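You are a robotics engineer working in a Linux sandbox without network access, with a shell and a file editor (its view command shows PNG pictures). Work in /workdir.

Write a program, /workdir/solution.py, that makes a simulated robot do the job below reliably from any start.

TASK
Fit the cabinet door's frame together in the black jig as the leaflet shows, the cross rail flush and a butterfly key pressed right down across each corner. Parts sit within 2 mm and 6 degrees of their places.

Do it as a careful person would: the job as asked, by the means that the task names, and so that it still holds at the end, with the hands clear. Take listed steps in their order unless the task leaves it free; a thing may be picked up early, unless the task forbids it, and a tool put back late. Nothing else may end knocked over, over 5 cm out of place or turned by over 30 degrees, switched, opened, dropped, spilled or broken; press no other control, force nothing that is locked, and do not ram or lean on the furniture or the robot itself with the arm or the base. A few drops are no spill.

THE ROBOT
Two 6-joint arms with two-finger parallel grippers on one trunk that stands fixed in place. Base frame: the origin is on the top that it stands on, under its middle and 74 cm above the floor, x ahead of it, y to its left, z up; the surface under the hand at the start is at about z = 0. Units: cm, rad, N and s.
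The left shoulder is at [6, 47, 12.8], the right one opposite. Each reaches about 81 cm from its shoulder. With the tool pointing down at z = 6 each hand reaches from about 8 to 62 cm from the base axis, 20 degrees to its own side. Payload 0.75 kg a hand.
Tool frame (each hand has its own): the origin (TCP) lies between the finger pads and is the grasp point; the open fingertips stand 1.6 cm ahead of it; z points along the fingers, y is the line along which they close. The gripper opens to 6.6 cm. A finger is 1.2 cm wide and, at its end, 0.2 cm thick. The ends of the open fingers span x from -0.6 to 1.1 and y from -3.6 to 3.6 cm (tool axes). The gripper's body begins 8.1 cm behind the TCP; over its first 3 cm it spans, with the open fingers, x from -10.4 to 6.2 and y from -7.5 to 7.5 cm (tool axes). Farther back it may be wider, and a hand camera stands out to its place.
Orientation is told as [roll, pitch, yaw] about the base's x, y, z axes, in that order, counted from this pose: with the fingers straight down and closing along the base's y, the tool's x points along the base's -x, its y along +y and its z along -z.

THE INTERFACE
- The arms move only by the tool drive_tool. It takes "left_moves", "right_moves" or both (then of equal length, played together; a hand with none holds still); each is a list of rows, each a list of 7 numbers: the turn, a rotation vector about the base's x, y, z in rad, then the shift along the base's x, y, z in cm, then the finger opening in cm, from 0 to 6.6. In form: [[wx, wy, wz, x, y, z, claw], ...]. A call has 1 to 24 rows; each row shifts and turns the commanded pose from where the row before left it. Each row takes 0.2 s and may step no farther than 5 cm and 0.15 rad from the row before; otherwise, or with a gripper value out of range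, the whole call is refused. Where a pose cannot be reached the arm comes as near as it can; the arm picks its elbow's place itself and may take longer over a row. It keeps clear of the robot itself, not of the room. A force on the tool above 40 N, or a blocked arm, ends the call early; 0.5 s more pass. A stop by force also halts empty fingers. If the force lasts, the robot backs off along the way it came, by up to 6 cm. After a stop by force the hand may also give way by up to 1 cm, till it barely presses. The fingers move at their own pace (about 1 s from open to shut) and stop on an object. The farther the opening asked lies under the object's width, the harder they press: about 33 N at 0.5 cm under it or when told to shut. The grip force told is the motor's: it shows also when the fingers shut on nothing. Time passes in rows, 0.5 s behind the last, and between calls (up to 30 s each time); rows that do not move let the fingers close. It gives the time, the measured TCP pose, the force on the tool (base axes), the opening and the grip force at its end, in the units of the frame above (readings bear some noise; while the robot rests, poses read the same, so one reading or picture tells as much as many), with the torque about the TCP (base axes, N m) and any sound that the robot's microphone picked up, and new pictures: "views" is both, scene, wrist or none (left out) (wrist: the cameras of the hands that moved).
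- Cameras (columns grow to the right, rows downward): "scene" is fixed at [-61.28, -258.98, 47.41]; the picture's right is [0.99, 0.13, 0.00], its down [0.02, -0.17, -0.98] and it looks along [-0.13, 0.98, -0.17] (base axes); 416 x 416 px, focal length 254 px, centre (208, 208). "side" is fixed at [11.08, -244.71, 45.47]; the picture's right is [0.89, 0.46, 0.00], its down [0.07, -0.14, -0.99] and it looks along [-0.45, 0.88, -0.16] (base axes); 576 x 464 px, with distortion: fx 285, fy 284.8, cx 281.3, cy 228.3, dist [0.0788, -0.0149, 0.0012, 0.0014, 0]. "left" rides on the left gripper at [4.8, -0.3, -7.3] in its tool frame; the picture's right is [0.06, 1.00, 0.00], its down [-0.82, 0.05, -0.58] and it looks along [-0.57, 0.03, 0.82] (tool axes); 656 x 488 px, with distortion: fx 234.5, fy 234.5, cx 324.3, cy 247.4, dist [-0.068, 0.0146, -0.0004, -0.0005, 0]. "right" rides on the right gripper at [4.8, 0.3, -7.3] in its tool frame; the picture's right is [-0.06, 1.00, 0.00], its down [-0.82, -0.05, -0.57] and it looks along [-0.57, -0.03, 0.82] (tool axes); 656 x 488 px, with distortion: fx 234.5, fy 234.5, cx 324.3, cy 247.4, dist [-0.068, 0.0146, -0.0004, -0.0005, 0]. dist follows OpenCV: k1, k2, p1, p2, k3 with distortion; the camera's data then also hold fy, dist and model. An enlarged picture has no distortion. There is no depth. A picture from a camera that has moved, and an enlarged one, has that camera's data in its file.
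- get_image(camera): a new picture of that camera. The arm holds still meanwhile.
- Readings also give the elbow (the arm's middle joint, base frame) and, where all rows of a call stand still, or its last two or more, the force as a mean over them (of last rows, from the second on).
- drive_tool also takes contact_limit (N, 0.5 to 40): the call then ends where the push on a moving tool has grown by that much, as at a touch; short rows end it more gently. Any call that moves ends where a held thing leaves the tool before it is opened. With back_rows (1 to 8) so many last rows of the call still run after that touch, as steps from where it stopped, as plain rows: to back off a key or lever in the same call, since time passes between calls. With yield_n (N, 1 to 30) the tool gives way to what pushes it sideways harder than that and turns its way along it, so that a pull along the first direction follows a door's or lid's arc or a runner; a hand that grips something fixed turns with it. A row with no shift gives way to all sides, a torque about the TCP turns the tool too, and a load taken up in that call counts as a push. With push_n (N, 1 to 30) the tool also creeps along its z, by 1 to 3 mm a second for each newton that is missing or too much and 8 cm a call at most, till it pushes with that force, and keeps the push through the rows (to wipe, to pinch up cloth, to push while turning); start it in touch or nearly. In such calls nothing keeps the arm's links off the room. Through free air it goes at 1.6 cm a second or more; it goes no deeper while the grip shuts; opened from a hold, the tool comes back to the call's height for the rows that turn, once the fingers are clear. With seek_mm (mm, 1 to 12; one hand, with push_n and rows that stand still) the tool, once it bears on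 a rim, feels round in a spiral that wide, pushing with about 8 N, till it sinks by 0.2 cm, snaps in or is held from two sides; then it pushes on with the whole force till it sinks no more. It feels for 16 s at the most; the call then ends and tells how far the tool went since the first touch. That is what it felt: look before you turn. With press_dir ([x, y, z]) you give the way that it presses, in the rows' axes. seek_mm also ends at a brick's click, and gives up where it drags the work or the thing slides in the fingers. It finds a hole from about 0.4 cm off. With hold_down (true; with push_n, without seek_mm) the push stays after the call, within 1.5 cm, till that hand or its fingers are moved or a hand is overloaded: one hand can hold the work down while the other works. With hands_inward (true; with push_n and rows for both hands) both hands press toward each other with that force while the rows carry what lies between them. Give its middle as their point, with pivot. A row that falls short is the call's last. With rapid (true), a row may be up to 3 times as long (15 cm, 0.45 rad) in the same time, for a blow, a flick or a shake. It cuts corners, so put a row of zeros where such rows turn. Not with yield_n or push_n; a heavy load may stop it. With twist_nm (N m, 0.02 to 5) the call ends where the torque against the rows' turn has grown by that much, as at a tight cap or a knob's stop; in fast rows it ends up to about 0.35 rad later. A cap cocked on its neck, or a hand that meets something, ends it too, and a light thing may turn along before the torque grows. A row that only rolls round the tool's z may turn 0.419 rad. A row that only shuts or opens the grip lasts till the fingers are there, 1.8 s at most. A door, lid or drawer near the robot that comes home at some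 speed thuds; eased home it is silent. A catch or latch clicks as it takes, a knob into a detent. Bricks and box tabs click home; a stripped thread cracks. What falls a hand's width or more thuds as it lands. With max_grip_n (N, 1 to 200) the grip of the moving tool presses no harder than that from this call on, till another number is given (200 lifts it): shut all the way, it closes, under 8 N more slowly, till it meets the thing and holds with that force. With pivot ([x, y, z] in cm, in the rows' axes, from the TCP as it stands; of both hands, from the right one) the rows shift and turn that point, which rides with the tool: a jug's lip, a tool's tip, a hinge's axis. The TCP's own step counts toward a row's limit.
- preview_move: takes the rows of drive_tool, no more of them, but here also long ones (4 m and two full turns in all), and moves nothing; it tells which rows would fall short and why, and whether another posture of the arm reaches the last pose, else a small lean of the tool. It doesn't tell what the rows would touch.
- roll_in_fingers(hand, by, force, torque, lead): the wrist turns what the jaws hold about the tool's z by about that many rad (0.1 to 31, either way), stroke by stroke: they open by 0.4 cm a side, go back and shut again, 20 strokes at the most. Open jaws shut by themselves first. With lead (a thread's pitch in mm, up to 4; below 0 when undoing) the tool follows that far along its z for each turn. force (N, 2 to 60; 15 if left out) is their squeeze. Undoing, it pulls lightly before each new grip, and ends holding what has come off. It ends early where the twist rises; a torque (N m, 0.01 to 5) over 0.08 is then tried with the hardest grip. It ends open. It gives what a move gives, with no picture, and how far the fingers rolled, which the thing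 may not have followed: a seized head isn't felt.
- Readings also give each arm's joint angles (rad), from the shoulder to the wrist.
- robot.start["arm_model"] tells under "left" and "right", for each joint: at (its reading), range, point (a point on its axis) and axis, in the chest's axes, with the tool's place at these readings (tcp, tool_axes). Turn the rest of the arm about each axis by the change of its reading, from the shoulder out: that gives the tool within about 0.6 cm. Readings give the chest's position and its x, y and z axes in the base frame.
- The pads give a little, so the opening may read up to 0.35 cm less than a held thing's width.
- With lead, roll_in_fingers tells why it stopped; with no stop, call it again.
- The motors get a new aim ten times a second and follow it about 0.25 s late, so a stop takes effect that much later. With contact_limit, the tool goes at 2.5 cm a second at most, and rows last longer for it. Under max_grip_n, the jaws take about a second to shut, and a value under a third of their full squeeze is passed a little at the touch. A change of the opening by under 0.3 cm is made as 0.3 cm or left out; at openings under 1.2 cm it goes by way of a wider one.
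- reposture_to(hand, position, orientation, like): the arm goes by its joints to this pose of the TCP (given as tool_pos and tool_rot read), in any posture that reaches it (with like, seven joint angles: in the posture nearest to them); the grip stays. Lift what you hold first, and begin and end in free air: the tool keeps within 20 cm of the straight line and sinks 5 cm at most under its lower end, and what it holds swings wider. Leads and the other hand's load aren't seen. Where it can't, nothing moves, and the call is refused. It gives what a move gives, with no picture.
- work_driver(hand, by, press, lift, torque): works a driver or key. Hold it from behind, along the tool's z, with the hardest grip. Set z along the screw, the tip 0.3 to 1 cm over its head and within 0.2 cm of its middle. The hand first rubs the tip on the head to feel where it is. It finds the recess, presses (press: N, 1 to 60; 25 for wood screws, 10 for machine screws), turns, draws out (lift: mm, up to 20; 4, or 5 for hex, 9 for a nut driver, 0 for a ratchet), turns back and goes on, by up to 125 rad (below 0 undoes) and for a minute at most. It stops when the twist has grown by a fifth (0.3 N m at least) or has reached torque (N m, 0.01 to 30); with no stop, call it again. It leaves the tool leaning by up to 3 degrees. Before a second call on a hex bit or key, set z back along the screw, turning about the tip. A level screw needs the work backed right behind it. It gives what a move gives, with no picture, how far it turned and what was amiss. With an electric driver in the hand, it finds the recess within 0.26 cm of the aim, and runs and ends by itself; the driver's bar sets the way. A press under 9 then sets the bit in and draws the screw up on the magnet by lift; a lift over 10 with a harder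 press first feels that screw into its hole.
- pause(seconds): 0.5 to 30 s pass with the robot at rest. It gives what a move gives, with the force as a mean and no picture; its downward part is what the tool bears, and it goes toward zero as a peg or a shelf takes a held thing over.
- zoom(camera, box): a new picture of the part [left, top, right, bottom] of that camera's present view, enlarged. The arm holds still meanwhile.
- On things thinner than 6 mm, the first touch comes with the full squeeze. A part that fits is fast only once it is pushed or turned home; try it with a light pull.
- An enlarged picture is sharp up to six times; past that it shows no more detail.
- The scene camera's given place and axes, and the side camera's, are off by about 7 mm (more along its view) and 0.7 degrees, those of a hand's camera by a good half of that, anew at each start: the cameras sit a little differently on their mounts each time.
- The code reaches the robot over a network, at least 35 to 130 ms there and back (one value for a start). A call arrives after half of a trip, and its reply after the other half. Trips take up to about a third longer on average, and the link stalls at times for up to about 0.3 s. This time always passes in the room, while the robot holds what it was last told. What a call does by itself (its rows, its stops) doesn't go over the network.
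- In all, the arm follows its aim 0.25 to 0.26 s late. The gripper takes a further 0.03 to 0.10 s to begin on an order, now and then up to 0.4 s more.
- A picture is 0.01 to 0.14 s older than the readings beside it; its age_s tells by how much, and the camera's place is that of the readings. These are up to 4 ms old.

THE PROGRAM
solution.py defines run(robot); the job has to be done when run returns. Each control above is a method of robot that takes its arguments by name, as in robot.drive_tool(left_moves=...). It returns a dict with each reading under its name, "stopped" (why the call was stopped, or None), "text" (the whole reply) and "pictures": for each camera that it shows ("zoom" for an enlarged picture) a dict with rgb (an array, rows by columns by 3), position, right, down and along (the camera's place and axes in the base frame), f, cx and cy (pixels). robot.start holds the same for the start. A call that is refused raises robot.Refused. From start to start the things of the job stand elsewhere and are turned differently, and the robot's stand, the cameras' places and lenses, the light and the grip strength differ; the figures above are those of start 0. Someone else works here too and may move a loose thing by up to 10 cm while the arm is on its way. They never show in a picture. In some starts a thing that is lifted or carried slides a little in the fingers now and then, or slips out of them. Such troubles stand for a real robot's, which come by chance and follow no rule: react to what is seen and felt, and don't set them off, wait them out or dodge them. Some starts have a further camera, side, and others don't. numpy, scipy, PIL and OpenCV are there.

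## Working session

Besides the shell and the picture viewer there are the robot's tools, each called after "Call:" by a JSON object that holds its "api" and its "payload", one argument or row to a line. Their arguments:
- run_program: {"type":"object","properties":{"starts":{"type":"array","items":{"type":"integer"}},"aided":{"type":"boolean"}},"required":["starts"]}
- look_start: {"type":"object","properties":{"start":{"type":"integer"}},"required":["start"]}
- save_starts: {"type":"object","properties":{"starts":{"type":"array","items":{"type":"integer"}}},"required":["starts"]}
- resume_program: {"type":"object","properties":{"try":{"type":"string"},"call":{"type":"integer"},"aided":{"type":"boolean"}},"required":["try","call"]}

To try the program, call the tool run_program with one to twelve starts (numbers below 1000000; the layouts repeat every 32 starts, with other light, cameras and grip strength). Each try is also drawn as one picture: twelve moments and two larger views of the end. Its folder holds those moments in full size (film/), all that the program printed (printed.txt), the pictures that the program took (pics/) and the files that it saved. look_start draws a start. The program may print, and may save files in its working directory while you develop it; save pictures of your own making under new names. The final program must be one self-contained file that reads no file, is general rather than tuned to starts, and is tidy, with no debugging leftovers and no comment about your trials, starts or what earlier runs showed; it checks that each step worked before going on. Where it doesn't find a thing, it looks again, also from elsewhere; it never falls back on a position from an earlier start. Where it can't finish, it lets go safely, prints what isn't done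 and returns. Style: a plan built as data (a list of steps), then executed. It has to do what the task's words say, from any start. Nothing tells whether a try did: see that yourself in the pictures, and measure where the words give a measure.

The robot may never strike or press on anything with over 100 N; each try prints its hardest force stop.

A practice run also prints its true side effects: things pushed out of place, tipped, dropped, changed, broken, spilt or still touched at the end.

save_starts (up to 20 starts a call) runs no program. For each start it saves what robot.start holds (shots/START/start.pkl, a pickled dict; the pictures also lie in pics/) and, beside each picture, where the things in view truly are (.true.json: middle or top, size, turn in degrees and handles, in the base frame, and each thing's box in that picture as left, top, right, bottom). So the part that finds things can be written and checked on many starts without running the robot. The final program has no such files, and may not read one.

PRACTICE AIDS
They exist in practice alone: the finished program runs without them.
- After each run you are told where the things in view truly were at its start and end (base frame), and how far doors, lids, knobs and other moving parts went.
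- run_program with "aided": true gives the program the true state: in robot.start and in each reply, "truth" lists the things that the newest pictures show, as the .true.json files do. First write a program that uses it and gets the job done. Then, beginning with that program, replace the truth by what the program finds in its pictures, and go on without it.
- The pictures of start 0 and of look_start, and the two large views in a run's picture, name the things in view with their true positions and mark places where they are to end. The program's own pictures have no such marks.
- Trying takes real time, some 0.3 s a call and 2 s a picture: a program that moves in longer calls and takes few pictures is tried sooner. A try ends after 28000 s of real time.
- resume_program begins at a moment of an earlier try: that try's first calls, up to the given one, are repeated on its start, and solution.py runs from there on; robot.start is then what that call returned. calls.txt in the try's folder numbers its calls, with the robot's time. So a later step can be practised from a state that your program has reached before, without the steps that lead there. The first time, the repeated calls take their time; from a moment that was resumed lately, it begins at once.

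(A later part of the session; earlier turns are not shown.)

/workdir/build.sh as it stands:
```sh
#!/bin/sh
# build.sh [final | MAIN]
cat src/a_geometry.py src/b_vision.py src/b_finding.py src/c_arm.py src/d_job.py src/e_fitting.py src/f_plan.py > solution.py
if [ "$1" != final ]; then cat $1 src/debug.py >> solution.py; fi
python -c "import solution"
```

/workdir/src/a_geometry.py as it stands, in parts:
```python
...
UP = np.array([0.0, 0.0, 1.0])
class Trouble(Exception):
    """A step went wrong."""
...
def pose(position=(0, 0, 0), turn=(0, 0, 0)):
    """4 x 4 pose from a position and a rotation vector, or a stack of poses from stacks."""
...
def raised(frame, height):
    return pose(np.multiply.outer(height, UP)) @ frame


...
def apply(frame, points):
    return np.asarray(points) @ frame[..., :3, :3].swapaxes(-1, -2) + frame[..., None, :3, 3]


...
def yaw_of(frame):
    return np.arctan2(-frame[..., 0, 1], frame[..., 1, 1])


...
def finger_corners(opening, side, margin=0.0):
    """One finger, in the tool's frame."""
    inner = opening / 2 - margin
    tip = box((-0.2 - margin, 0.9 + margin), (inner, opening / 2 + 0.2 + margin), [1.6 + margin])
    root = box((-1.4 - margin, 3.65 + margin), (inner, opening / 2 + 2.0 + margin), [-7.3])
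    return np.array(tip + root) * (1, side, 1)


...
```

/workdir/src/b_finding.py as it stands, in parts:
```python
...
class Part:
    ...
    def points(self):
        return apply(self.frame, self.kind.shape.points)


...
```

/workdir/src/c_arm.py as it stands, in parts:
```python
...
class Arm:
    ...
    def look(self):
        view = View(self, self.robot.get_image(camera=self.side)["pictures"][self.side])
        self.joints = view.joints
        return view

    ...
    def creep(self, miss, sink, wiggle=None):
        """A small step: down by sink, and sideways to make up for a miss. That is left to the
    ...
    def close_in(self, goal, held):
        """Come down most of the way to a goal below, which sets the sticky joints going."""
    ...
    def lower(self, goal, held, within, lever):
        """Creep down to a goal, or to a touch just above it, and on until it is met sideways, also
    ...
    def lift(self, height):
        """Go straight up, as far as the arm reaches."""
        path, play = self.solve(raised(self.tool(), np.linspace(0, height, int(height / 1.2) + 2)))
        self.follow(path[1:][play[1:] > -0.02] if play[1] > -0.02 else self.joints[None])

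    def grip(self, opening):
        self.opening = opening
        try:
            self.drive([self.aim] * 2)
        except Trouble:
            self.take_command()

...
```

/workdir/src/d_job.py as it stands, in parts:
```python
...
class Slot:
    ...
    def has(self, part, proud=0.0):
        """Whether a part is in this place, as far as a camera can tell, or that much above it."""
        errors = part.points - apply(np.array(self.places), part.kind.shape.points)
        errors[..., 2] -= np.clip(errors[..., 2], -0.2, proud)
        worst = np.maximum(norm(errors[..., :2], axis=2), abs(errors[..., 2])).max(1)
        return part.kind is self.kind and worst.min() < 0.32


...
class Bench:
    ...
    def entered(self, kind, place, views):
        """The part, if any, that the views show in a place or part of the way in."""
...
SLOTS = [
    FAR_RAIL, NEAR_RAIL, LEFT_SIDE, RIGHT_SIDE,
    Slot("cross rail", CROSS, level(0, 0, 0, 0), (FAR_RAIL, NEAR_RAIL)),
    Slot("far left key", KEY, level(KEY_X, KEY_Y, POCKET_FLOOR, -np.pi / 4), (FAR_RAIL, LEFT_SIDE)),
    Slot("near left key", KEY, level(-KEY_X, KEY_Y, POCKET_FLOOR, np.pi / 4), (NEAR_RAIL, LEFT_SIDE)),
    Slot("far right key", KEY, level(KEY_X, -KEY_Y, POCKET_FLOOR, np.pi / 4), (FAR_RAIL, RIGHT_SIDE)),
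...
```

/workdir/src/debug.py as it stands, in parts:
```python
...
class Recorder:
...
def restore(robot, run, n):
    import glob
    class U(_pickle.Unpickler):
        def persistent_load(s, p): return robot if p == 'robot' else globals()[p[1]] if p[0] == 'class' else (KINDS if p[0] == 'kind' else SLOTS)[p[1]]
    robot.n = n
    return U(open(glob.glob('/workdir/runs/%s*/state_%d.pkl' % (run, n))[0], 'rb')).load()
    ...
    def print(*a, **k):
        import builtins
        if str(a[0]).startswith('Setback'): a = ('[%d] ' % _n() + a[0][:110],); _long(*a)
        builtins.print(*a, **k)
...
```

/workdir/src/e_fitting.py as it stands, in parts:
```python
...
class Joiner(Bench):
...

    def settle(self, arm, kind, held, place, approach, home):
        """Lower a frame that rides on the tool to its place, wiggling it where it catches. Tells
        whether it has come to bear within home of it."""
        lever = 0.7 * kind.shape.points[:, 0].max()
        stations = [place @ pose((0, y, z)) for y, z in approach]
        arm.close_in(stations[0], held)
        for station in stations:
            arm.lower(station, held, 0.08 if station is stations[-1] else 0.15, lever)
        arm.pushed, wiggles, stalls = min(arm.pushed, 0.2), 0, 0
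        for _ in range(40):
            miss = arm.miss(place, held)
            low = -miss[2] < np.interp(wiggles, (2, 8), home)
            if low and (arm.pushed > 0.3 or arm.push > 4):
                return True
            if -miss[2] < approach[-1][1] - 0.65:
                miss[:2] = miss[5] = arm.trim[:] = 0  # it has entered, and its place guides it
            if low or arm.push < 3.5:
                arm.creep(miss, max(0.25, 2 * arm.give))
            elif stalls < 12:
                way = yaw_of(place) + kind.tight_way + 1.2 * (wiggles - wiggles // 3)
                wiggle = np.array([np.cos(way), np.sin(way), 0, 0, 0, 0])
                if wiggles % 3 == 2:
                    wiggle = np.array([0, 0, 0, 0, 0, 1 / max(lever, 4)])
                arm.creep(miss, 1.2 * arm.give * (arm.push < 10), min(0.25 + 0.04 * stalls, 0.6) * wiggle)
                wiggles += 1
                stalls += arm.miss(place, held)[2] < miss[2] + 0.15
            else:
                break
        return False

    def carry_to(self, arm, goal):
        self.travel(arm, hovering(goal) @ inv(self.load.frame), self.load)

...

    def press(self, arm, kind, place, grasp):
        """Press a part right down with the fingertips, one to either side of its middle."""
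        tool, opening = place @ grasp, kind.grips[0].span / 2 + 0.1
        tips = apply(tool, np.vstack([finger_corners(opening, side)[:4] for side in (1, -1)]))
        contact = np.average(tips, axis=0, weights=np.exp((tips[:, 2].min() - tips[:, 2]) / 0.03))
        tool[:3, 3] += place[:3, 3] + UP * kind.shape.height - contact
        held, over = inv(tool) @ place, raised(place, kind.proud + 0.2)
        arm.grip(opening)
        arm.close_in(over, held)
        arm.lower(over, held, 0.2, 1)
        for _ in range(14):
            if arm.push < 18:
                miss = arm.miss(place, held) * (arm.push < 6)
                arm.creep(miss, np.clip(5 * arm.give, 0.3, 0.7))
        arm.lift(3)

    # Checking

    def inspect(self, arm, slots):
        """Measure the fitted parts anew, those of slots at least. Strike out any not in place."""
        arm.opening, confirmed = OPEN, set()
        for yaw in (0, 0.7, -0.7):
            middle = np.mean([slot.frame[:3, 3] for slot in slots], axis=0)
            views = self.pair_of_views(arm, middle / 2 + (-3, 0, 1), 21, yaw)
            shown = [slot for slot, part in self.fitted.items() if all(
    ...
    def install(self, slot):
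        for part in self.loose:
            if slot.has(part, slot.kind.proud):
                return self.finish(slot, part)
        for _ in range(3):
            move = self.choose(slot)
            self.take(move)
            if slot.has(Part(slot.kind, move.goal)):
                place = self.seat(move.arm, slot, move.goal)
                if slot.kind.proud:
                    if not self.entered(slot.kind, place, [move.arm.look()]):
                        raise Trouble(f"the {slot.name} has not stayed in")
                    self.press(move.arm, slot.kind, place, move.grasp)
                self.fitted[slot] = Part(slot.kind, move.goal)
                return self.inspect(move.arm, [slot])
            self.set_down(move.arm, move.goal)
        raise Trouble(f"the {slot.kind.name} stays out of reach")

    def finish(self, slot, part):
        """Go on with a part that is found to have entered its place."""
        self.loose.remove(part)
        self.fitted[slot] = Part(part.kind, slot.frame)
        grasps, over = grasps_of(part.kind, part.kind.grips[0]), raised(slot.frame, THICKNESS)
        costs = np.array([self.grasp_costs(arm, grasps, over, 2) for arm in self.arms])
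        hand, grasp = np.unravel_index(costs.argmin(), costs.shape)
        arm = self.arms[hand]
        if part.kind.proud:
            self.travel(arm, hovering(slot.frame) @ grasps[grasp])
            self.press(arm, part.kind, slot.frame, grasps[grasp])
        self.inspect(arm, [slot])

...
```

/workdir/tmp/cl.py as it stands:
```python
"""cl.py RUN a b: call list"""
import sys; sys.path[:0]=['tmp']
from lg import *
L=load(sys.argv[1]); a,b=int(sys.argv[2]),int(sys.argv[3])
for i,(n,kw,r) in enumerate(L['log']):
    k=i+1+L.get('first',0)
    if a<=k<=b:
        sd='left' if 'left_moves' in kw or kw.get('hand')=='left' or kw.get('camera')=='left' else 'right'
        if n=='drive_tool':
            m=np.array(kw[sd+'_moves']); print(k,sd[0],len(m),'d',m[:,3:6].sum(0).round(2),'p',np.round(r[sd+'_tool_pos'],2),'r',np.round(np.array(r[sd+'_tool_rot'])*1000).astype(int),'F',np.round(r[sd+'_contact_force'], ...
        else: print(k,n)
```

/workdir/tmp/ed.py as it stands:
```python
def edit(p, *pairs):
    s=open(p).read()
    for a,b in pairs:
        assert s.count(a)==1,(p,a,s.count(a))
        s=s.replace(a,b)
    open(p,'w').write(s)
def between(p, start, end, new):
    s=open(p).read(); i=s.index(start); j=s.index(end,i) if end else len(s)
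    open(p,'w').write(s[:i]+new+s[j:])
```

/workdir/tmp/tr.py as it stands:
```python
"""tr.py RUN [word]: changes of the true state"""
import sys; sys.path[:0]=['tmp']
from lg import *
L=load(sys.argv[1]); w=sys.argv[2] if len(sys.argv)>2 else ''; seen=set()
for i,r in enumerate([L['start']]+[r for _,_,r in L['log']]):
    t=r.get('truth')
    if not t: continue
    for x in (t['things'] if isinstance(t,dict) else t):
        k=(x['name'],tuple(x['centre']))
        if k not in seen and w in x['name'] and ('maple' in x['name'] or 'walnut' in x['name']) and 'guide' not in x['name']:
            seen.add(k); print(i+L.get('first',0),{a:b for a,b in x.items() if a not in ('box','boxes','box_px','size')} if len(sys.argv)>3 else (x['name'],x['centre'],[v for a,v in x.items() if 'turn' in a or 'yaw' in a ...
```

Call:
{"api": "run_program", "payload": {
  "starts": [20,21,22,23,24,25],
  "aided": true
}}

```text
start 20: the program ran to its end; ended at 1028 s after 662 calls; force stops 0; side effects: none; picture: runs/048_start20/film.png
truly, at the start (base frame, cm): long maple rail middle [30.2, 7.6, 0.9], turned 4.0 degrees; long maple rail middle [37.5, 16.7, 0.9], turned -1.0 degrees; short maple side middle [22.8, -61.6, 0.9], turned -159.0 degrees; short maple side middle [23.3, -38.0, 0.9], turned 136.0 degrees; walnut cross rail middle [45.0, 26.4, 0.9], turned 22.0 degrees; walnut butterfly key middle [24.7, -50.2, 1.0], turned -115.0 degrees; walnut butterfly key middle [45.9, -43.6, 1.0], turned 102.0 degrees; walnut butterfly key middle [52.2, -52.9, 1.0], turned -114.0 degrees; walnut butterfly key middle [46.9, -48.8, 1.0], turned 27.0 degrees; spindle knob middle [38.0, 51.0, 18.7], turned -90.0 degrees; clamping washer middle [38.0, 51.0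, 17.0], turned -90.0 degrees; worn sanding sleeve middle [38.0, 51.0, 12.4], turned -90.0 degrees; new sanding sleeve middle [31.0, 33.5, 3.8], turned -90.0 degrees; blue scrap tray middle [34.0, 73.5, 1.8], turned -90.0 degrees; sanding machine leaflet middle [62.3, 72.5, 13.3], turned -90.0 degrees
truly, at the end (base frame, cm): long maple rail middle [28.5, -15.1, 2.4], turned -90.0 degrees; long maple rail middle [43.5, -15.0, 2.4], turned 90.0 degrees; short maple side middle [36.0, -4.0, 2.4], turned -180.0 degrees; short maple side middle [36.0, -26.0, 2.4], turned 0.0 degrees; walnut cross rail middle [36.0, -15.0, 2.4], turned 1.0 degrees; walnut butterfly key middle [28.6, -4.3, 3.1], turned -133.0 degrees; walnut butterfly key middle [28.7, -25.9, 3.1], turned 136.0 degrees; walnut butterfly key middle [43.3, -25.8, 3.1], turned -134.0 degrees; spindle knob middle [38.0, 51.0, 18.7], turned -90.0 degrees; worn sanding sleeve middle [38.0, 51.0, 12.4], turned -90.0 degrees; blue scrap tray middle [34.0, 73.5, 1.8], turned -90.0 degrees; maple guide bar middle [29.5, -97.0, 0.9], turned 0.0 degrees; new sanding sleeve middle [31.0, 33.5, 3.8], turned -90.0 degrees; sanding machine leaflet middle [62.3, 72.5, 13.3], turned -90.0 degrees
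[74] survey llsscbbbb tall 2 cal [6, 6]
l10/0 l9/0 l7/0 [187] Setback in 'fit the near rail': the long rail is no longer where it was
[231] survey lsscbbbb tall 2 cal [6, 8]
l9/0 s18/0 s13/1 c11/0 c14/2 b9/1 b11/0 b10/1 b9/0 The frame is fitted together.
calls 662 real 613 s, cpu 104 s

start 21: the program ran to its end; ended at 1033 s after 683 calls; force stops 0; side effects: none; picture: runs/048_start21/film.png
truly, at the start (base frame, cm): long maple rail middle [28.1, 21.1, 0.9], turned -6.0 degrees; long maple rail middle [31.5, 29.5, 0.9], turned 0.0 degrees; short maple side middle [51.8, -34.0, 0.9], turned 69.0 degrees; short maple side middle [29.7, -28.4, 0.9], turned -169.0 degrees; walnut cross rail middle [22.9, 37.5, 0.9], turned -155.0 degrees; walnut butterfly key middle [32.7, -37.5, 1.0], turned -100.0 degrees; walnut butterfly key middle [43.5, -34.5, 1.0], turned 177.0 degrees; cabinet door leaflet middle [57.4, 0.0, 13.3], turned -90.0 degrees; new sanding sleeve middle [26.0, 48.5, 3.8], turned -90.0 degrees
truly, at the end (base frame, cm): long maple rail middle [23.5, 0.0, 2.4], turned -90.0 degrees; long maple rail middle [38.5, 0.0, 2.4], turned 90.0 degrees; short maple side middle [31.0, 11.0, 2.4], turned -180.0 degrees; short maple side middle [31.0, -11.0, 2.4], turned 0.0 degrees; walnut cross rail middle [31.0, 0.0, 2.4], turned -180.0 degrees; walnut butterfly key middle [38.3, -10.8, 3.1], turned -134.0 degrees; walnut butterfly key middle [23.7, -10.8, 3.1], turned -45.0 degrees; walnut butterfly key middle [23.7, 10.8, 3.1], turned 45.0 degrees; walnut butterfly key middle [38.3, 10.8, 3.1], turned -44.0 degrees; worn sanding sleeve middle [33.0, 66.0, 12.4], turned -90.0 degrees; new sanding sleeve middle [26.0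, 48.5, 3.8], turned -90.0 degrees; maple guide bar middle [24.5, -82.0, 0.9], turned 0.0 degrees
[71] survey llsscbbbb tall 2 cal [6, 6]
l9/0 l10/0 [155] Setback in 'fit the left side': the short side is no longer where it was
[200] survey sscbbbb tall 2 cal [10, 6]
s10/0 s14/0 s12/0 c14/1 b11/0 b10/0 b9/0 b9/1 b8/1 b11/0 The frame is fitted together.
calls 683 real 572 s, cpu 52 s

start 22: the program ran to its end; ended at 755 s after 541 calls; force stops 0; side effects: none; picture: runs/048_start22/film.png
truly, at the start (base frame, cm): long maple rail middle [17.2, 15.9, 0.9], turned 8.0 degrees; long maple rail middle [25.9, 23.8, 0.9], turned -2.0 degrees; short maple side middle [26.4, -50.0, 0.9], turned 179.0 degrees; short maple side middle [6.1, -21.5, 0.9], turned 133.0 degrees; walnut cross rail middle [38.8, 36.5, 0.9], turned 146.0 degrees; walnut butterfly key middle [27.3, -27.9, 1.0], turned -128.0 degrees; walnut butterfly key middle [25.2, -35.9, 1.0], turned -121.0 degrees; walnut butterfly key middle [41.6, -36.6, 1.0], turned 11.0 degrees; walnut butterfly key middle [33.4, -29.0, 1.0], turned -9.0 degrees; cabinet door leaflet middle [51.3, -4.1, 13.3], turned -89.0 degrees
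truly, at the end (base frame, cm): long maple rail middle [18.5, -5.1, 2.4], turned -90.0 degrees; long maple rail middle [33.5, -5.0, 2.4], turned 90.0 degrees; short maple side middle [26.1, -16.0, 2.4], turned 0.0 degrees; short maple side middle [26.0, 6.0, 2.4], turned -180.0 degrees; walnut cross rail middle [26.0, -5.1, 2.4], turned 0.0 degrees; walnut butterfly key middle [33.3, -15.8, 3.1], turned -135.0 degrees; walnut butterfly key middle [18.8, -15.8, 3.1], turned 136.0 degrees; walnut butterfly key middle [33.3, 5.8, 3.1], turned -45.0 degrees; worn sanding sleeve middle [28.0, 61.0, 12.4], turned -90.0 degrees; blue scrap tray middle [24.0, 83.5, 1.8], turned -90.0 degrees; new sanding sleeve middle [21.0, 43.5, 3.8], turned -90.0 degrees; maple guide bar middle [19.5, -87.0, 0.9], turned 0.0 degrees; sanding machine leaflet middle [52.3, 82.5, 13.3], turned -90.0 degrees
[73] survey llsscbbbb tall 2 cal [6, 6]
l8/0 l15/0 s18/1 s14/0 c10/0 ?l b7/1 b17/1 b9/1 b13/2 The frame is fitted together.
calls 541 real 428 s, cpu 39 s

start 23: the program ran to its end; ended at 1155 s after 749 calls; force stops 0; side effects: none; picture: runs/048_start23/film.png
truly, at the start (base frame, cm): long maple rail middle [30.6, 21.0, 0.9], turned -1.0 degrees; long maple rail middle [31.5, 29.5, 0.9], turned 0.0 degrees; short maple side middle [52.1, -33.1, 0.9], turned 88.0 degrees; short maple side middle [19.9, -27.3, 0.9], turned 45.0 degrees; walnut cross rail middle [34.0, 44.7, 0.9], turned -107.0 degrees; walnut butterfly key middle [28.0, -41.6, 1.0], turned -41.0 degrees; walnut butterfly key middle [40.9, -28.3, 1.0], turned -59.0 degrees; walnut butterfly key middle [37.8, -39.7, 1.0], turned 18.0 degrees; cabinet door leaflet middle [56.7,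 1.5, 13.3], turned -89.0 degrees
truly, at the end (base frame, cm): long maple rail middle [23.5, 0.0, 2.4], turned -90.0 degrees; long maple rail middle [38.5, 0.0, 2.4], turned 90.0 degrees; short maple side middle [31.0, 11.0, 2.4], turned 180.0 degrees; short maple side middle [30.9, -11.0, 2.4], turned 0.0 degrees; walnut cross rail middle [31.0, 0.0, 2.4], turned 180.0 degrees; walnut butterfly key middle [23.7, -10.8, 3.1], turned 134.0 degrees; walnut butterfly key middle [38.3, 10.8, 3.1], turned 135.0 degrees; walnut butterfly key middle [38.2, -10.9, 3.1], turned 45.0 degrees; walnut butterfly key middle [23.7, 10.8, 3.1], turned -135.0 degrees; spindle knob middle [33.0, 66.0, 18.7], turned -90.0 degrees; worn sanding sleeve middle [33.0, 66.0, 12.4], turned -90.0 degrees; new sanding sleeve middle [26.0, 48.5, 3.8], turned -90.0 degrees; maple guide bar middle [24.5, -82.0, 0.9], turned 0.0 degrees; blue scrap tray middle [29.0, 88.5, 1.8], turned -90.0 degrees
[71] survey llsscbbbb tall 2 cal [6, 6]
l9/0 l9/0 [165] Setback in 'fit the left side': the right arm was stopped (stopped in row 6 (right hand): the held thing left 
[211] survey sscbbbb tall 3 cal [10, 8]
s9/0 s15/0 s22/2 c14/3 b9/0 b12/4 b11/0 b12/3 b9/3 b8/0 b12/2 The frame is fitted together.
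calls 749 real 680 s, cpu 100 s

start 24: the program ran to its end; ended at 1410 s after 828 calls; force stops 0; side effects: none; picture: runs/048_start24/film.png
truly, at the start (base frame, cm): long maple rail middle [26.1, 21.7, 0.9], turned 7.0 degrees; long maple rail middle [45.0, 31.4, 0.9], turned 169.0 degrees; short maple side middle [57.5, -38.0, 0.9], turned 62.0 degrees; short maple side middle [26.4, -22.4, 0.9], turned -172.0 degrees; walnut cross rail middle [44.4, 41.4, 0.9], turned -167.0 degrees; walnut butterfly key middle [23.2, -31.3, 1.0], turned -88.0 degrees; walnut butterfly key middle [26.2, -46.7, 1.0], turned 36.0 degrees; walnut butterfly key middle [29.6, -31.4, 1.0], turned 84.0 degrees; walnut butterfly key middle [46.8, -31.7, 1.0], turned -116.0 degrees; cabinet door leaflet middle [61.9, 0.7, 13.3], turned -91.0 degrees; new sanding sleeve middle [31.0, 48.5, 3.8], turned -90.0 degrees
truly, at the end (base frame, cm): long maple rail middle [43.5, -0.1, 2.4], turned 90.0 degrees; long maple rail middle [28.5, 0.0, 2.4], turned -90.0 degrees; short maple side middle [35.9, -11.0, 2.4], turned 0.0 degrees; short maple side middle [36.1, 11.0, 2.4], turned 180.0 degrees; walnut cross rail middle [36.0, -0.2, 2.9], turned -180.0 degrees; walnut butterfly key middle [26.2, -46.7, 1.0], turned 36.0 degrees; walnut butterfly key middle [46.8, -31.7, 1.0], turned -116.0 degrees; spindle knob middle [38.0, 66.0, 18.7], turned -90.0 degrees; clamping washer middle [38.0, 66.0, 17.0], turned -90.0 degrees; worn sanding sleeve middle [38.0, 66.0, 12.4], turned -90.0 degrees; new sanding sleeve middle [31.0, 48.5, 3.8], turned -90.0 degrees; maple guide bar middle [29.5, -82.0, 0.9], turned 0.0 degrees; blue scrap tray middle [34.0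, 88.5, 1.8], turned -90.0 degrees
[71] survey llsscbbbb tall 2 cal [6, 6]
l20/0 [123] Setback in 'fit the near rail': the long rail is no longer where it was
[164] survey lsscbbbb tall 2 cal [8, 6]
l10/0 s9/0 s18/0 s18/1 c13/5 ?c ?c ?c [406] Setback in 'fit the cross rail': the cross rail is not in its place
[453] survey cbbbb tall 2 cal [20, 8]
?c ?c ?c [480] Setback in 'fit the cross rail': the cross rail is not in its place
[527] survey cbbbb tall 2 cal [28, 8]
?c ?c ?c [553] Setback in 'fit the cross rail': the cross rail is not in its place
[600] survey cbbbb tall 2 cal [36, 8]
?c ?c ?c [629] Setback in 'fit the cross rail': the cross rail is not in its place
[676] survey cbbbb tall 2 cal [44, 8]
?c ?c ?c [703] Setback in 'fit the cross rail': the cross rail is not in its place
[750] survey cbbbb tall 2 cal [52, 8]
?c ?c ?c [777] Setback in 'fit the cross rail': the cross rail is not in its place
[824] survey cbbbb tall 2 cal [60, 8]
Not done: fit the cross rail; fit the far left key; fit the near left key; fit the far right key; fit the near right key; check the whole frame; take the hands clear
calls 828 real 802 s, cpu 143 s

start 25: the program ran to its end; ended at 1049 s after 697 calls; force stops 0; side effects: none; picture: runs/048_start25/film.png
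truly, at the start (base frame, cm): long maple rail middle [35.5, 18.1, 0.9], turned 3.0 degrees; long maple rail middle [35.4, 25.2, 0.9], turned -1.0 degrees; short maple side middle [13.6, -28.1, 0.9], turned 155.0 degrees; short maple side middle [43.0, -44.5, 0.9], turned -92.0 degrees; walnut cross rail middle [38.0, 36.3, 0.9], turned -3.0 degrees; walnut butterfly key middle [26.0, -40.6, 1.0], turned 168.0 degrees; walnut butterfly key middle [36.0, -32.2, 1.0], turned 167.0 degrees; walnut butterfly key middle [30.1, -36.1, 1.0], turned -59.0 degrees; walnut butterfly key middle [53.1, -32.7, 1.0], turned 47.0 degrees; cabinet door leaflet middle [62.1, -1.3, 13.3], turned -92.0 degrees; new sanding sleeve middle [31.0, 43.5, 3.8], turned -90.0 degrees
truly, at the end (base frame, cm): long maple rail middle [28.5, -5.0, 2.4], turned -90.0 degrees; long maple rail middle [43.5, -5.0, 2.4], turned 90.0 degrees; short maple side middle [36.0, -16.0, 2.4], turned 0.0 degrees; short maple side middle [35.9, 6.0, 2.4], turned -180.0 degrees; walnut cross rail middle [35.9, -5.0, 2.4], turned -180.0 degrees; walnut butterfly key middle [28.6, -15.8, 3.1], turned -45.0 degrees; spindle knob middle [38.0, 61.0, 18.7], turned -90.0 degrees; clamping washer middle [38.0, 61.0, 17.0], turned -90.0 degrees; worn sanding sleeve middle [38.0, 61.0, 12.4], turned -90.0 degrees; new sanding sleeve middle [31.0, 43.5, 3.8], turned -90.0 degrees; blue scrap tray middle [34.0, 83.5, 1.8], turned -90.0 degrees; maple guide bar middle [29.5, -87.0, 0.9], turned 0.0 degrees
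[71] survey llsscbbbb tall 2 cal [6, 6]
l9/0 l10/0 l13/3 [203] Setback in 'fit the left side': the short side is no longer where it was
[246] survey sscbbbb tall 2 cal [8, 8]
s9/0 s17/1 s15/0 c8/0 c14/0 b6/0 b16/0 b10/0 b9/0 The frame is fitted together.
calls 697 real 570 s, cpu 52 s
```

```bash
cd /workdir && grep -v checkpoint runs/048_start24/long.txt | cut -c1-250 | sed -n 1,75p | grep -v "locate"; python tmp/tr.py 048_start24 cross | tail -22; python tmp/tr.py 048_start24 long | tail -8
```

```text
[71] survey llsscbbbb tall 2 cal [6, 6]
[71] far rail left span 4.0 cost 1.0 lean 0.30 spot 1.3 
  [89] load w 3.94 R0.99/188 R0.99/188 R0.99/188 R0.99/188 0.206 -0.069 -0.072 -0.005 -0.011 0.001
  [91] load w 3.93 R0.94/188 R0.94/187 R0.94/187 R0.94/187 0.011 0.008 0.017 0.000 0.003 0.002
  [91] gauge J0.90/82 0.060 0.067 -0.010 0.001 0.001 0.002
  [113] settle True n 20 wig 0 0.1,-1.1,10.7(-1) -0.4,-1.7,10.7(-1) 0.9,0.1,10.0(-2) 0.1,0.6,10.5(-1) -1.5,-0.7,10.0(1) -0.1,0.8,7.2(-0) 1.4,-0.0,3.2(1) 1.2,0.2,0.2(3) 2 -3 -2 F 4 -4 5
  [121] confirm far rail True R0.94/725 R0.93/725 0.08 -0.02 0.04 -0.023 -0.000 -0.002
[121] near rail left span 4.0 cost 0.3 lean 0.00 spot 1.3 
[123] Setback in 'fit the near rail': the long rail is no longer where it was
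[164] survey lsscbbbb tall 2 cal [8, 6]
[164] near rail left span 4.0 cost 0.3 lean 0.00 spot -1.3 
  [183] load w 3.94 R0.97/212 R0.97/211 R0.97/212 R0.97/212 0.153 -0.036 -0.140 0.002 0.001 -0.005
  [185] load w 3.94 R0.78/213 R0.78/213 R0.78/213 R0.57/216 -0.025 -0.012 0.015 0.001 0.001 0.000
  [185] gauge J0.87/78 0.036 -0.116 0.049 -0.001 -0.001 -0.002
  [197] settle True n 10 wig 0 1.1,0.4,13.3(-1) 0.5,0.5,13.1(-1) -0.5,-0.1,10.8(0) -0.5,0.2,8.2(0) 0.1,0.4,7.7(2) -1.1,-1.9,3.6(-1) -1.2,-2.2,1.3(0) -0.2,-1.9,0.3(3) -6 2 -2 F 1 -6 8
  [204] confirm near rail True R0.94/710 R0.94/710 -0.09 0.02 0.08 0.016 0.000 -0.001
[204] left side right span 4.0 cost 1.0 lean 0.00 spot 0.0 RELAY -20 0 -2
  [224] load w 3.9 S1.00/143 S1.00/143 S1.00/143 S1.00/143 -0.145 -0.057 -0.021 -0.000 -0.003 0.009
  [226] load w 3.9 S0.97/143 S0.97/143 S0.97/143 S0.97/143 -0.015 0.004 0.002 -0.001 0.001 0.000
  [237] settle True n 9 wig 0 -0.6,0.4,13.3(0) 1.0,0.2,11.5(1) -0.3,-0.8,7.8(1) 0.7,-0.2,7.2(0) -1.5,0.4,4.2(0) 0.7,-0.3,1.2(0) 1.6,-0.6,1.2(2) 1.6,-0.6,1.2(4) -1 -6 4 F 0 6 9
[240] left side left span 4.0 cost 0.0 lean 0.00 spot 0.0 
  [258] load w 3.9 S0.98/138 S0.98/138 S0.98/138 S0.98/138 -0.144 0.029 0.007 0.000 0.011 0.001
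  [260] load w 3.9 S0.73/135 S0.73/135 S0.73/136 S0.48/148 0.067 0.004 0.025 0.000 0.003 -0.001
  [260] gauge J0.94/31 0.168 0.043 -0.090 0.001 0.000 0.000
  [280] settle True n 18 wig 0 -0.7,0.8,12.6(-1) 0.4,-0.3,12.3(-3) -0.2,1.0,10.1(-1) 0.9,-0.0,7.1(-2) -0.3,0.7,5.2(1) -0.3,0.4,3.8(0) -0.4,0.4,1.2(0) -0.5,0.5,0.8(3) 25 3 -5 F 2 -1 8
  [287] confirm left side True S0.83/519 S0.83/519 -0.11 -0.03 0.01 0.013 -0.000 -0.001
[287] right side right span 4.0 cost 0.0 lean 0.00 spot 0.0 
  [306] load w 3.9 S0.92/142 S0.92/142 S0.92/142 S0.52/142 0.227 0.062 -0.053 -0.000 0.004 0.000
  [310] load w 3.9 S0.92/142 S0.92/142 S0.92/142 S0.92/142 -0.010 -0.014 -0.001 -0.000 -0.001 0.000
  [310] gauge J0.94/47 -0.127 0.009 0.002 0.001 0.000 -0.000
  [330] settle True n 18 wig 1 0.1,-0.0,11.9(0) 0.5,0.4,11.8(1) 0.8,-0.1,10.3(3) -0.1,0.5,9.1(3) -0.6,1.1,7.1(3) -0.4,0.9,5.6(3) -0.6,1.0,2.5(4) -0.5,1.0,0.4*(3) 18 1 1 F -2 -2 4
  [338] confirm right side True S0.88/519 S0.88/519 -0.11 -0.05 0.02 0.004 0.002 -0.000
[338] cross rail left span 2.6 cost 0.3 lean 0.15 spot 0.0 
  [357] load w 2.48 C0.86/177 C0.88/177 C0.88/177 C0.88/177 0.020 -0.037 0.015 0.004 0.000 0.002
  [359] load w 2.48 C0.87/177 C0.88/177 C0.88/177 C0.85/177 0.009 -0.001 -0.009 0.004 0.002 0.001
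  [359] gauge J0.92/73 R1.00/92 R1.00/7 -0.109 -0.274 0.034 0.000 0.000 -0.010
  [374] settle True n 13 wig 5 -1.3,-1.8,12.7(3) -1.4,-2.0,12.6(5) -2.1,-0.5,7.9*(3) -2.0,0.2,4.4(4) -1.6,-0.1,4.3*(5) -0.6,-0.7,3.7*(6) -0.5,-0.8,3.6*(7) -0.4,-0.9,3.4*(8) 4 -17 -1 F -7 9 11
  [378] entered cross rail C0.66/274 C0.75/286 C0.73/285 -0.06 -0.04 0.56 0.08 0.06 0.01 True
  [397] confirm cross rail False C0.63/588 C0.81/588 -0.06 -0.06 0.51 0.005 0.066 0.004
  [401] confirm cross rail False C0.61/584 C0.80/588 -0.02 -0.10 0.46 0.008 0.065 0.002
  [406] confirm cross rail False C0.60/588 C0.85/588 -0.05 -0.08 0.50 0.004 0.068 0.002
[406] Setback in 'fit the cross rail': the cross rail is not in its place
  [453] entered cross rail C0.61/588 C0.86/588 C0.86/588 -0.04 -0.06 0.51 0.00 0.07 0.00 True
  [453] search cross rail 0 0 0 cpu 10 -0.0 -0.1 0.5 t0.07
[453] survey cbbbb tall 2 cal [20, 8]
  [471] confirm cross rail False C0.63/588 C0.82/588 -0.07 -0.03 0.49 0.006 0.067 0.002
  [475] confirm cross rail False C0.64/588 C0.79/588 -0.00 -0.06 0.46 0.010 0.065 0.001
  [480] confirm cross rail False C0.63/588 C0.83/588 -0.05 -0.04 0.52 0.007 0.069 0.000
[480] Setback in 'fit the cross rail': the cross rail is not in its place
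  [527] entered cross rail C0.58/588 C0.87/588 C0.87/588 -0.07 -0.02 0.54 0.01 0.07 0.00 True
  [527] search cross rail 0 0 0 cpu 9 -0.1 -0.0 0.5 t0.07
[527] survey cbbbb tall 2 cal [28, 8]
  [544] confirm cross rail False C0.65/583 C0.87/588 -0.06 -0.10 0.47 0.002 0.066 0.006
  [548] confirm cross rail False C0.63/588 C0.81/588 -0.02 -0.10 0.52 0.006 0.068 0.002
  [553] confirm cross rail False C0.61/588 C0.85/588 -0.04 -0.09 0.53 0.004 0.068 0.002
[553] Setback in 'fit the cross rail': the cross rail is not in its place
  [600] entered cross rail C0.63/583 C0.86/588 C0.86/588 -0.03 -0.12 0.45 0.00 0.07 0.00 True
  [600] search cross rail 0 0 0 cpu 9 -0.0 -0.1 0.4 t0.07
[600] survey cbbbb tall 2 cal [36, 8]
  [620] confirm cross rail False C0.65/588 C0.87/588 -0.07 -0.08 0.50 0.008 0.067 0.005
  [624] confirm cross rail False C0.66/588 C0.80/588 -0.02 -0.12 0.48 0.011 0.066 0.004
  [629] confirm cross rail False C0.62/588 C0.85/588 -0.07 -0.08 0.51 0.008 0.069 0.003
[629] Setback in 'fit the cross rail': the cross rail is not in its place
0 ('walnut cross rail', [44.4, 41.4, 0.9], [-167.0, 0])
355 ('walnut cross rail', [44.4, 41.2, 0.9], [-167.0, 0])
356 ('walnut cross rail', [44.5, 41.2, 6.9], [-166.0, 0])
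358 ('walnut cross rail', [36.0, 0.1, 6.3], [179.0, 0])
359 ('walnut cross rail', [36.0, 0.2, 6.3], [179.0, 0])
360 ('walnut cross rail', [36.1, 0.0, 5.6], [179.0, 0])
361 ('walnut cross rail', [36.1, -0.1, 4.9], [179.0, 0])
362 ('walnut cross rail', [36.1, 0.0, 4.5], [179.0, 0])
363 ('walnut cross rail', [36.2, -0.2, 4.5], [179.0, 0])
364 ('walnut cross rail', [36.2, -0.2, 4.2], [179.0, 1])
365 ('walnut cross rail', [36.1, -0.2, 4.0], [179.0, 1])
366 ('walnut cross rail', [36.1, -0.2, 3.8], [179.0, 2])
367 ('walnut cross rail', [36.0, -0.3, 3.7], [179.0, 3])
369 ('walnut cross rail', [36.0, -0.1, 3.3], [180.0, 0])
370 ('walnut cross rail', [36.0, -0.1, 2.9], [180.0, 4])
372 ('walnut cross rail', [36.0, -0.2, 2.9], [180.0, 4])
192 ('long maple rail', [28.7, 0.0, 3.5], [-90.0, 0])
193 ('long maple rail', [28.7, 0.0, 3.2], [-90.0, 0])
194 ('long maple rail', [28.7, 0.0, 3.1], [-90.0, 0])
195 ('long maple rail', [28.5, 0.1, 2.7], [-90.0, 0])
196 ('long maple rail', [28.5, 0.1, 2.5], [-90.0, 1])
197 ('long maple rail', [28.5, 0.0, 2.4], [-90.0, 0])
269 ('long maple rail', [43.5, -0.1, 2.4], [90.0, 0])
329 ('long maple rail', [28.5, 0.1, 2.4], [-90.0, 0])
```

```bash
cd /workdir && python tmp/cl.py 048_start24 360 394; python tmp/ov.py 048_start24 396 401 1 2; grep checkpoint runs/048_start24/long.txt | sed -n 8,20p
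```

```text
360 l 2 d [-0.01  0.15 -1.25] p [34.75 -1.18  6.96] r [   71   169 -3117] F [ 0.4 -0.2  3.2] w 2.48  
361 l 2 d [ 0.16  0.02 -0.65] p [34.8  -1.28  6.25] r [   73   170 -3119] F [ 1.  -1.2  3.3] w 2.48  
362 l 2 d [ 0.02 -0.03 -0.21] p [34.77 -1.24  5.83] r [   69   167 -3121] F [-2.6  4.7  0.4] w 2.48  
363 l 2 d [ 0.05 -0.08  0.01] p [34.86 -1.39  5.83] r [   77   171 -3114] F [1.1 0.  2.2] w 2.48  
364 l 2 d [-0.02  0.06 -0.34] p [34.84 -1.38  5.55] r [   79   173 -3115] F [ 0.8 -0.7  2.5] w 2.48  
365 l 2 d [ 0.07 -0.03 -0.33] p [34.75 -1.4   5.33] r [   77   171 -3119] F [-6.   8.9  4.9] w 2.48  
366 l 2 d [ 0.05  0.16 -0.35] p [34.72 -1.47  5.18] r [   75   176 -3121] F [-1.  -0.2  6.6] w 2.48  
367 l 2 d [-0.15  0.01 -0.34] p [34.69 -1.49  5.06] r [   77   178 -3120] F [ 0.4 -2.5  8.6] w 2.48  
368 l 2 d [ 0.01  0.02 -0.34] p [34.68 -1.51  5.05] r [   78   178 -3119] F [ 1.4 -4.2 13.1] w 2.48  
369 l 11 d [-0.08  0.13 -0.21] p [34.63 -1.37  4.58] r [   73   171 -3114] F [-4.2  8.2  5.3] w 2.48  
370 l 2 d [-0.08  0.   -0.34] p [34.64 -1.3   4.23] r [   72   171 -3112] F [-1.2  1.2  6.5] w 2.48  
371 l 11 d [ 0.02 -0.01 -0.2 ] p [34.67 -1.32  4.22] r [   75   173 -3112] F [-1.2  0.4  8.5] w 2.48  
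372 l 11 d [ 0.01 -0.   -0.2 ] p [34.76 -1.37  4.17] r [   77   178 -3120] F [ 0.7 -2.7  9.7] w 2.49  
373 l 11 d [ 0.06 -0.01 -0.2 ] p [34.76 -1.38  4.16] r [   79   181 -3119] F [-5.8  7.9  9.1] w 2.49  
374 l 11 d [ 0.03  0.02 -0.2 ] p [34.75 -1.4   4.13] r [   75   188 -3117] F [-7.1  9.4 10.8] w 2.49  
375 l 2 d [-0.02 -0.72  2.18] p [34.76 -1.4   4.17] r [   75   188 -3116] F [-1.6  3.8  0.2] w 2.49  
376 l 2 d [0. 0. 0.] p [34.79 -1.4   4.19] r [   75   190 -3117] F [-0.7  4.2 -0.4] w 3.8  
377 l 4 d [ 0.05 -0.12  4.64] p [34.85 -1.56  7.68] r [   79   192 -3114] F [ 0.3 -1.1 -4.4] w 3.8  
378 get_image
379 l 2 d [0. 0. 0.] p [34.89 -1.53  7.8 ] r [   79   194 -3114] F [ 0.9 -1.6 -3.8] w 1.39  
380 l 2 d [ 0.79  0.26 -1.81] p [35.49 -1.49  7.67] r [   75   176 -3114] F [-7.1 13.3 -1.9] w 1.39  
381 l 2 d [-0.29  0.34 -1.06] p [35.36 -1.34  6.88] r [   66   171 -3116] F [-2.   2.9  1.7] w 1.39  
382 l 2 d [ 0.13 -0.04 -0.3 ] p [35.42 -1.44  6.66] r [   70   173 -3117] F [ 0.  -0.5  3. ] w 1.39  
383 l 2 d [-0.06  0.12 -0.16] p [35.31 -1.23  6.15] r [   63   170 -3119] F [ 3.2 -5.2  2.7] w 1.39  
384 l 2 d [ 0.24 -0.4   0.04] p [35.54 -1.6   6.12] r [   80   178 -3112] F [-0.7  0.7  2.1] w 1.39  
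385 l 2 d [-0.17  0.27 -0.03] p [35.46 -1.44  6.08] r [   71   175 -3114] F [ 0.2 -2.6  1.1] w 1.39  
386 l 2 d [ 0.02 -0.01 -0.7 ] p [35.51 -1.53  5.75] r [   75   176 -3114] F [ 0.3 -1.2  4. ] w 1.39  
387 l 2 d [-0.18  0.29 -0.72] p [35.47 -1.5   5.65] r [   73   174 -3114] F [-0.2  1.6  4.1] w 1.39  
388 l 2 d [-0.17  0.35 -0.72] p [35.46 -1.49  5.62] r [   75   176 -3115] F [ 4.7 -8.9 13.4] w 1.39  
389 l 2 d [-0.05  0.09 -0.7 ] p [35.46 -1.47  5.61] r [   81   178 -3113] F [-0.6  1.  15.3] w 1.39  
390 l 2 d [-0.09  0.13 -0.7 ] p [35.46 -1.46  5.6 ] r [   85   182 -3116] F [ 1.8 -6.2 21.2] w 1.39  
391 l 2 d [-0.07  0.17 -0.7 ] p [35.42 -1.46  5.57] r [   85   192 -3121] F [-1.2  0.4 24.2] w 1.39  
392 l 5 d [ 0.5  -1.49  8.46] p [35.57 -1.53  8.35] r [   83   196 -3122] F [ 0.2 -0.5 -4.7] w 1.39  
393 l 24 d [-4.37  3.35 10.48] p [31.05  1.12 19.62] r [  -56   -35 -1176] F [-1.3  1.4 -5.5] w 6.54  
394 l 16 d [ 2.28 -0.58  3.77] p [33.32  0.4  24.37] r [-167  -77   19] F [ 4.7 -7.7  5.6] w 6.54  
== checkpoint gauge 260
== checkpoint right side 287
== checkpoint gauge 310
== checkpoint cross rail 338
== checkpoint gauge 359
== checkpoint setback 406
== checkpoint search 447
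== checkpoint cross rail 453
== checkpoint setback 480
== checkpoint search 521
== checkpoint cross rail 527
== checkpoint setback 553
== checkpoint search 594
```

View /workdir/tmp/a.png

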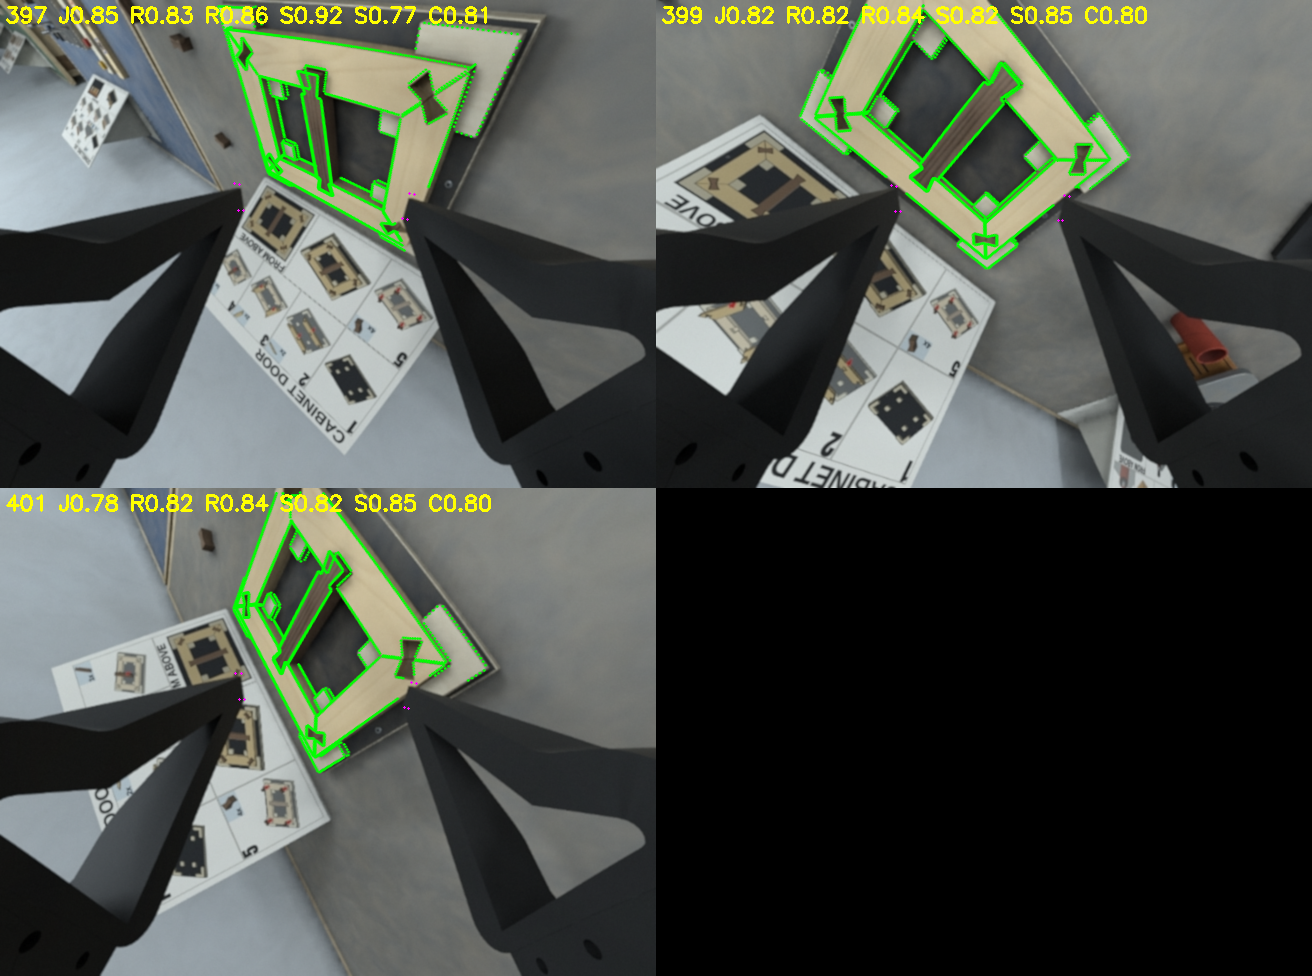

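```bash
cd /workdir && cat > tmp/e49.py <<'EOF'
import sys; sys.path[:0]=['tmp']
from ed import *
between('src/e_fitting.py','    def settle(self','    def carry_to(','''    def settle(self, arm, kind, held, place, approach, home):
        """Lower a frame that rides on the tool to its place, wiggling it where it catches. Tells
        whether it has come to bear within home of it."""
        lever = 0.7 * kind.shape.points[:, 0].max()
        stations = [place @ pose((0, y, z)) for y, z in approach]
        arm.close_in(stations[0], held)
        for station in stations:
            arm.lower(station, held, 0.08 if station is stations[-1] else 0.15, lever)
        arm.pushed, wiggles, stalls = min(arm.pushed, 0.2), 0, 0
        for _ in range(40):
            miss = arm.miss(place, held)
            low = -miss[2] < np.interp(wiggles, (2, 8), home)
            if low and (arm.pushed > 0.3 or arm.push > 4):
                return True
            if -miss[2] < approach[-1][1] - 0.65:
                miss[:2] = miss[5] = arm.trim[:] = 0  # it has entered, and its place guides it
            if low or arm.push < 3.5:
                arm.creep(miss, max(0.25, 2 * arm.give))
            elif stalls < 12:
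                way = yaw_of(place) + kind.tight_way + 1.2 * (wiggles - wiggles // 3)
                wiggle = np.array([np.cos(way), np.sin(way), 0, 0, 0, 0])
                if wiggles % 3 == 2:
                    wiggle = np.array([0, 0, 0, 0, 0, 1 / max(lever, 4)])
                arm.creep(miss, 1.2 * arm.give * (arm.push < 10), min(0.25 + 0.04 * stalls, 0.6) * wiggle)
                wiggles += 1
                stalls += arm.miss(place, held)[2] < miss[2] + 0.15
            else:
                break
        return False

''')
between('src/e_fitting.py','    def press(self','    # Checking','''    def press(self, arm, part, place, grasp):
        """Press a part right down with the fingertips, towards its higher end. While it catches
        on a rim, they drag it to and fro."""
        kind, lie = part.kind, inv(place) @ part.frame
        slope = np.clip(lie[0, 0] * lie[2, 0] / 0.05, -1, 1)
        place = place @ pose((1.5 * max(kind.grip_spots) * slope, 0, 0))
        tool, opening = place @ grasp, kind.grips[0].span / 2 + 0.1
        tips = apply(tool, np.vstack([finger_corners(opening, side)[:4] for side in (1, -1)]))
        contact = np.average(tips, axis=0, weights=np.exp((tips[:, 2].min() - tips[:, 2]) / 0.03))
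        tool[:3, 3] += place[:3, 3] + UP * kind.shape.height - contact
        held, over = inv(tool) @ place, raised(place, kind.proud + 0.2)
        arm.grip(opening)
        arm.close_in(over, held)
        arm.lower(over, held, 0.2, 1)
        ways = list(yaw_of(place) + np.pi / 2 + np.arange(8) * np.pi / 3)
        for _ in range(22):
            miss = arm.miss(place, held)
            if arm.push > 6 and -miss[2] > 0.45 and ways:
                way = ways.pop(0)
                wiggle = 0.5 * np.array([np.cos(way), np.sin(way), 0, 0, 0, 0])
                arm.creep(0 * miss, arm.give * (arm.push < 10), wiggle)
            elif arm.push < 18:
                arm.creep(miss * (arm.push < 6), np.clip(5 * arm.give, 0.3, 0.7))
        arm.lift(3)

''')
edit('src/e_fitting.py',
('''            if slot.has(part, slot.kind.proud):
                return self.finish(slot, part)
''','''            if slot.has(part, 0 if slot in self.stuck else slot.kind.proud):
                return self.finish(slot, part)
        self.stuck.discard(slot)
'''),
('''                    if not self.entered(slot.kind, place, [move.arm.look()]):
                        raise Trouble(f"the {slot.name} has not stayed in")
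                    self.press(move.arm, slot.kind, place, move.grasp)
''','''                    entered = self.entered(slot.kind, place, [move.arm.look()])
                    if not entered:
                        raise Trouble(f"the {slot.name} has not stayed in")
                    self.press(move.arm, entered[0], place, move.grasp)
'''),
('''        """Go on with a part that is found to have entered its place."""
''','''        """Go on with a part that is found to have entered its place. Should that not take it
        home, it counts as stuck and is taken out the next time."""
        self.stuck.add(slot)
'''),
('self.press(arm, part.kind, slot.frame, grasps[grasp])','self.press(arm, part, slot.frame, grasps[grasp])'),
('''and how
''','''and how
        self.stuck = set()
'''))
EOF
python tmp/e49.py && cat > tmp/main.py <<'EOF'
def run(robot):
    j = restore(robot, '048_start24', 453); j.stuck = set()
    for a in j.arms: a.robot = robot
    try: j.install(SLOTS[4])
    except Trouble as t: print(t)
EOF
./build.sh tmp/main.py
```

```text
(no output)
```

Call:
{"api": "resume_program", "payload": {
  "try": "048_start24",
  "call": 453,
  "aided": true
}}

```text
start 24: the program ran to its end; ended at 732 s after 19 calls; force stops 0; side effects: none; picture: runs/049_start24/film.png
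truly, at the start (base frame, cm): long maple rail middle [26.1, 21.7, 0.9], turned 7.0 degrees; long maple rail middle [45.0, 31.4, 0.9], turned 169.0 degrees; short maple side middle [57.5, -38.0, 0.9], turned 62.0 degrees; short maple side middle [26.4, -22.4, 0.9], turned -172.0 degrees; walnut cross rail middle [44.4, 41.4, 0.9], turned -167.0 degrees; walnut butterfly key middle [23.2, -31.3, 1.0], turned -88.0 degrees; walnut butterfly key middle [26.2, -46.7, 1.0], turned 36.0 degrees; walnut butterfly key middle [29.6, -31.4, 1.0], turned 84.0 degrees; walnut butterfly key middle [46.8, -31.7, 1.0], turned -116.0 degrees; cabinet door leaflet middle [61.9, 0.7, 13.3], turned -91.0 degrees; new sanding sleeve middle [31.0, 48.5, 3.8], turned -90.0 degrees
truly, at the end (base frame, cm): long maple rail middle [43.5, -0.1, 2.4], turned 90.0 degrees; long maple rail middle [28.5, 0.1, 2.4], turned -90.0 degrees; short maple side middle [35.9, -11.0, 2.4], turned 0.0 degrees; short maple side middle [36.1, 11.0, 2.4], turned 180.0 degrees; walnut cross rail middle [36.0, 0.0, 2.4], turned 179.0 degrees; walnut butterfly key middle [26.2, -46.7, 1.0], turned 36.0 degrees; walnut butterfly key middle [29.6, -31.4, 1.0], turned 84.0 degrees; walnut butterfly key middle [46.8, -31.7, 1.0], turned -116.0 degrees; maple guide bar middle [29.5, -82.0, 0.9], turned 0.0 degrees; cabinet door leaflet middle [61.9, 0.7, 13.3], turned -91.0 degrees; new sanding sleeve middle [31.0, 48.5, 3.8], turned -90.0 degrees
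calls 472 real 14 s, cpu 2 s
```

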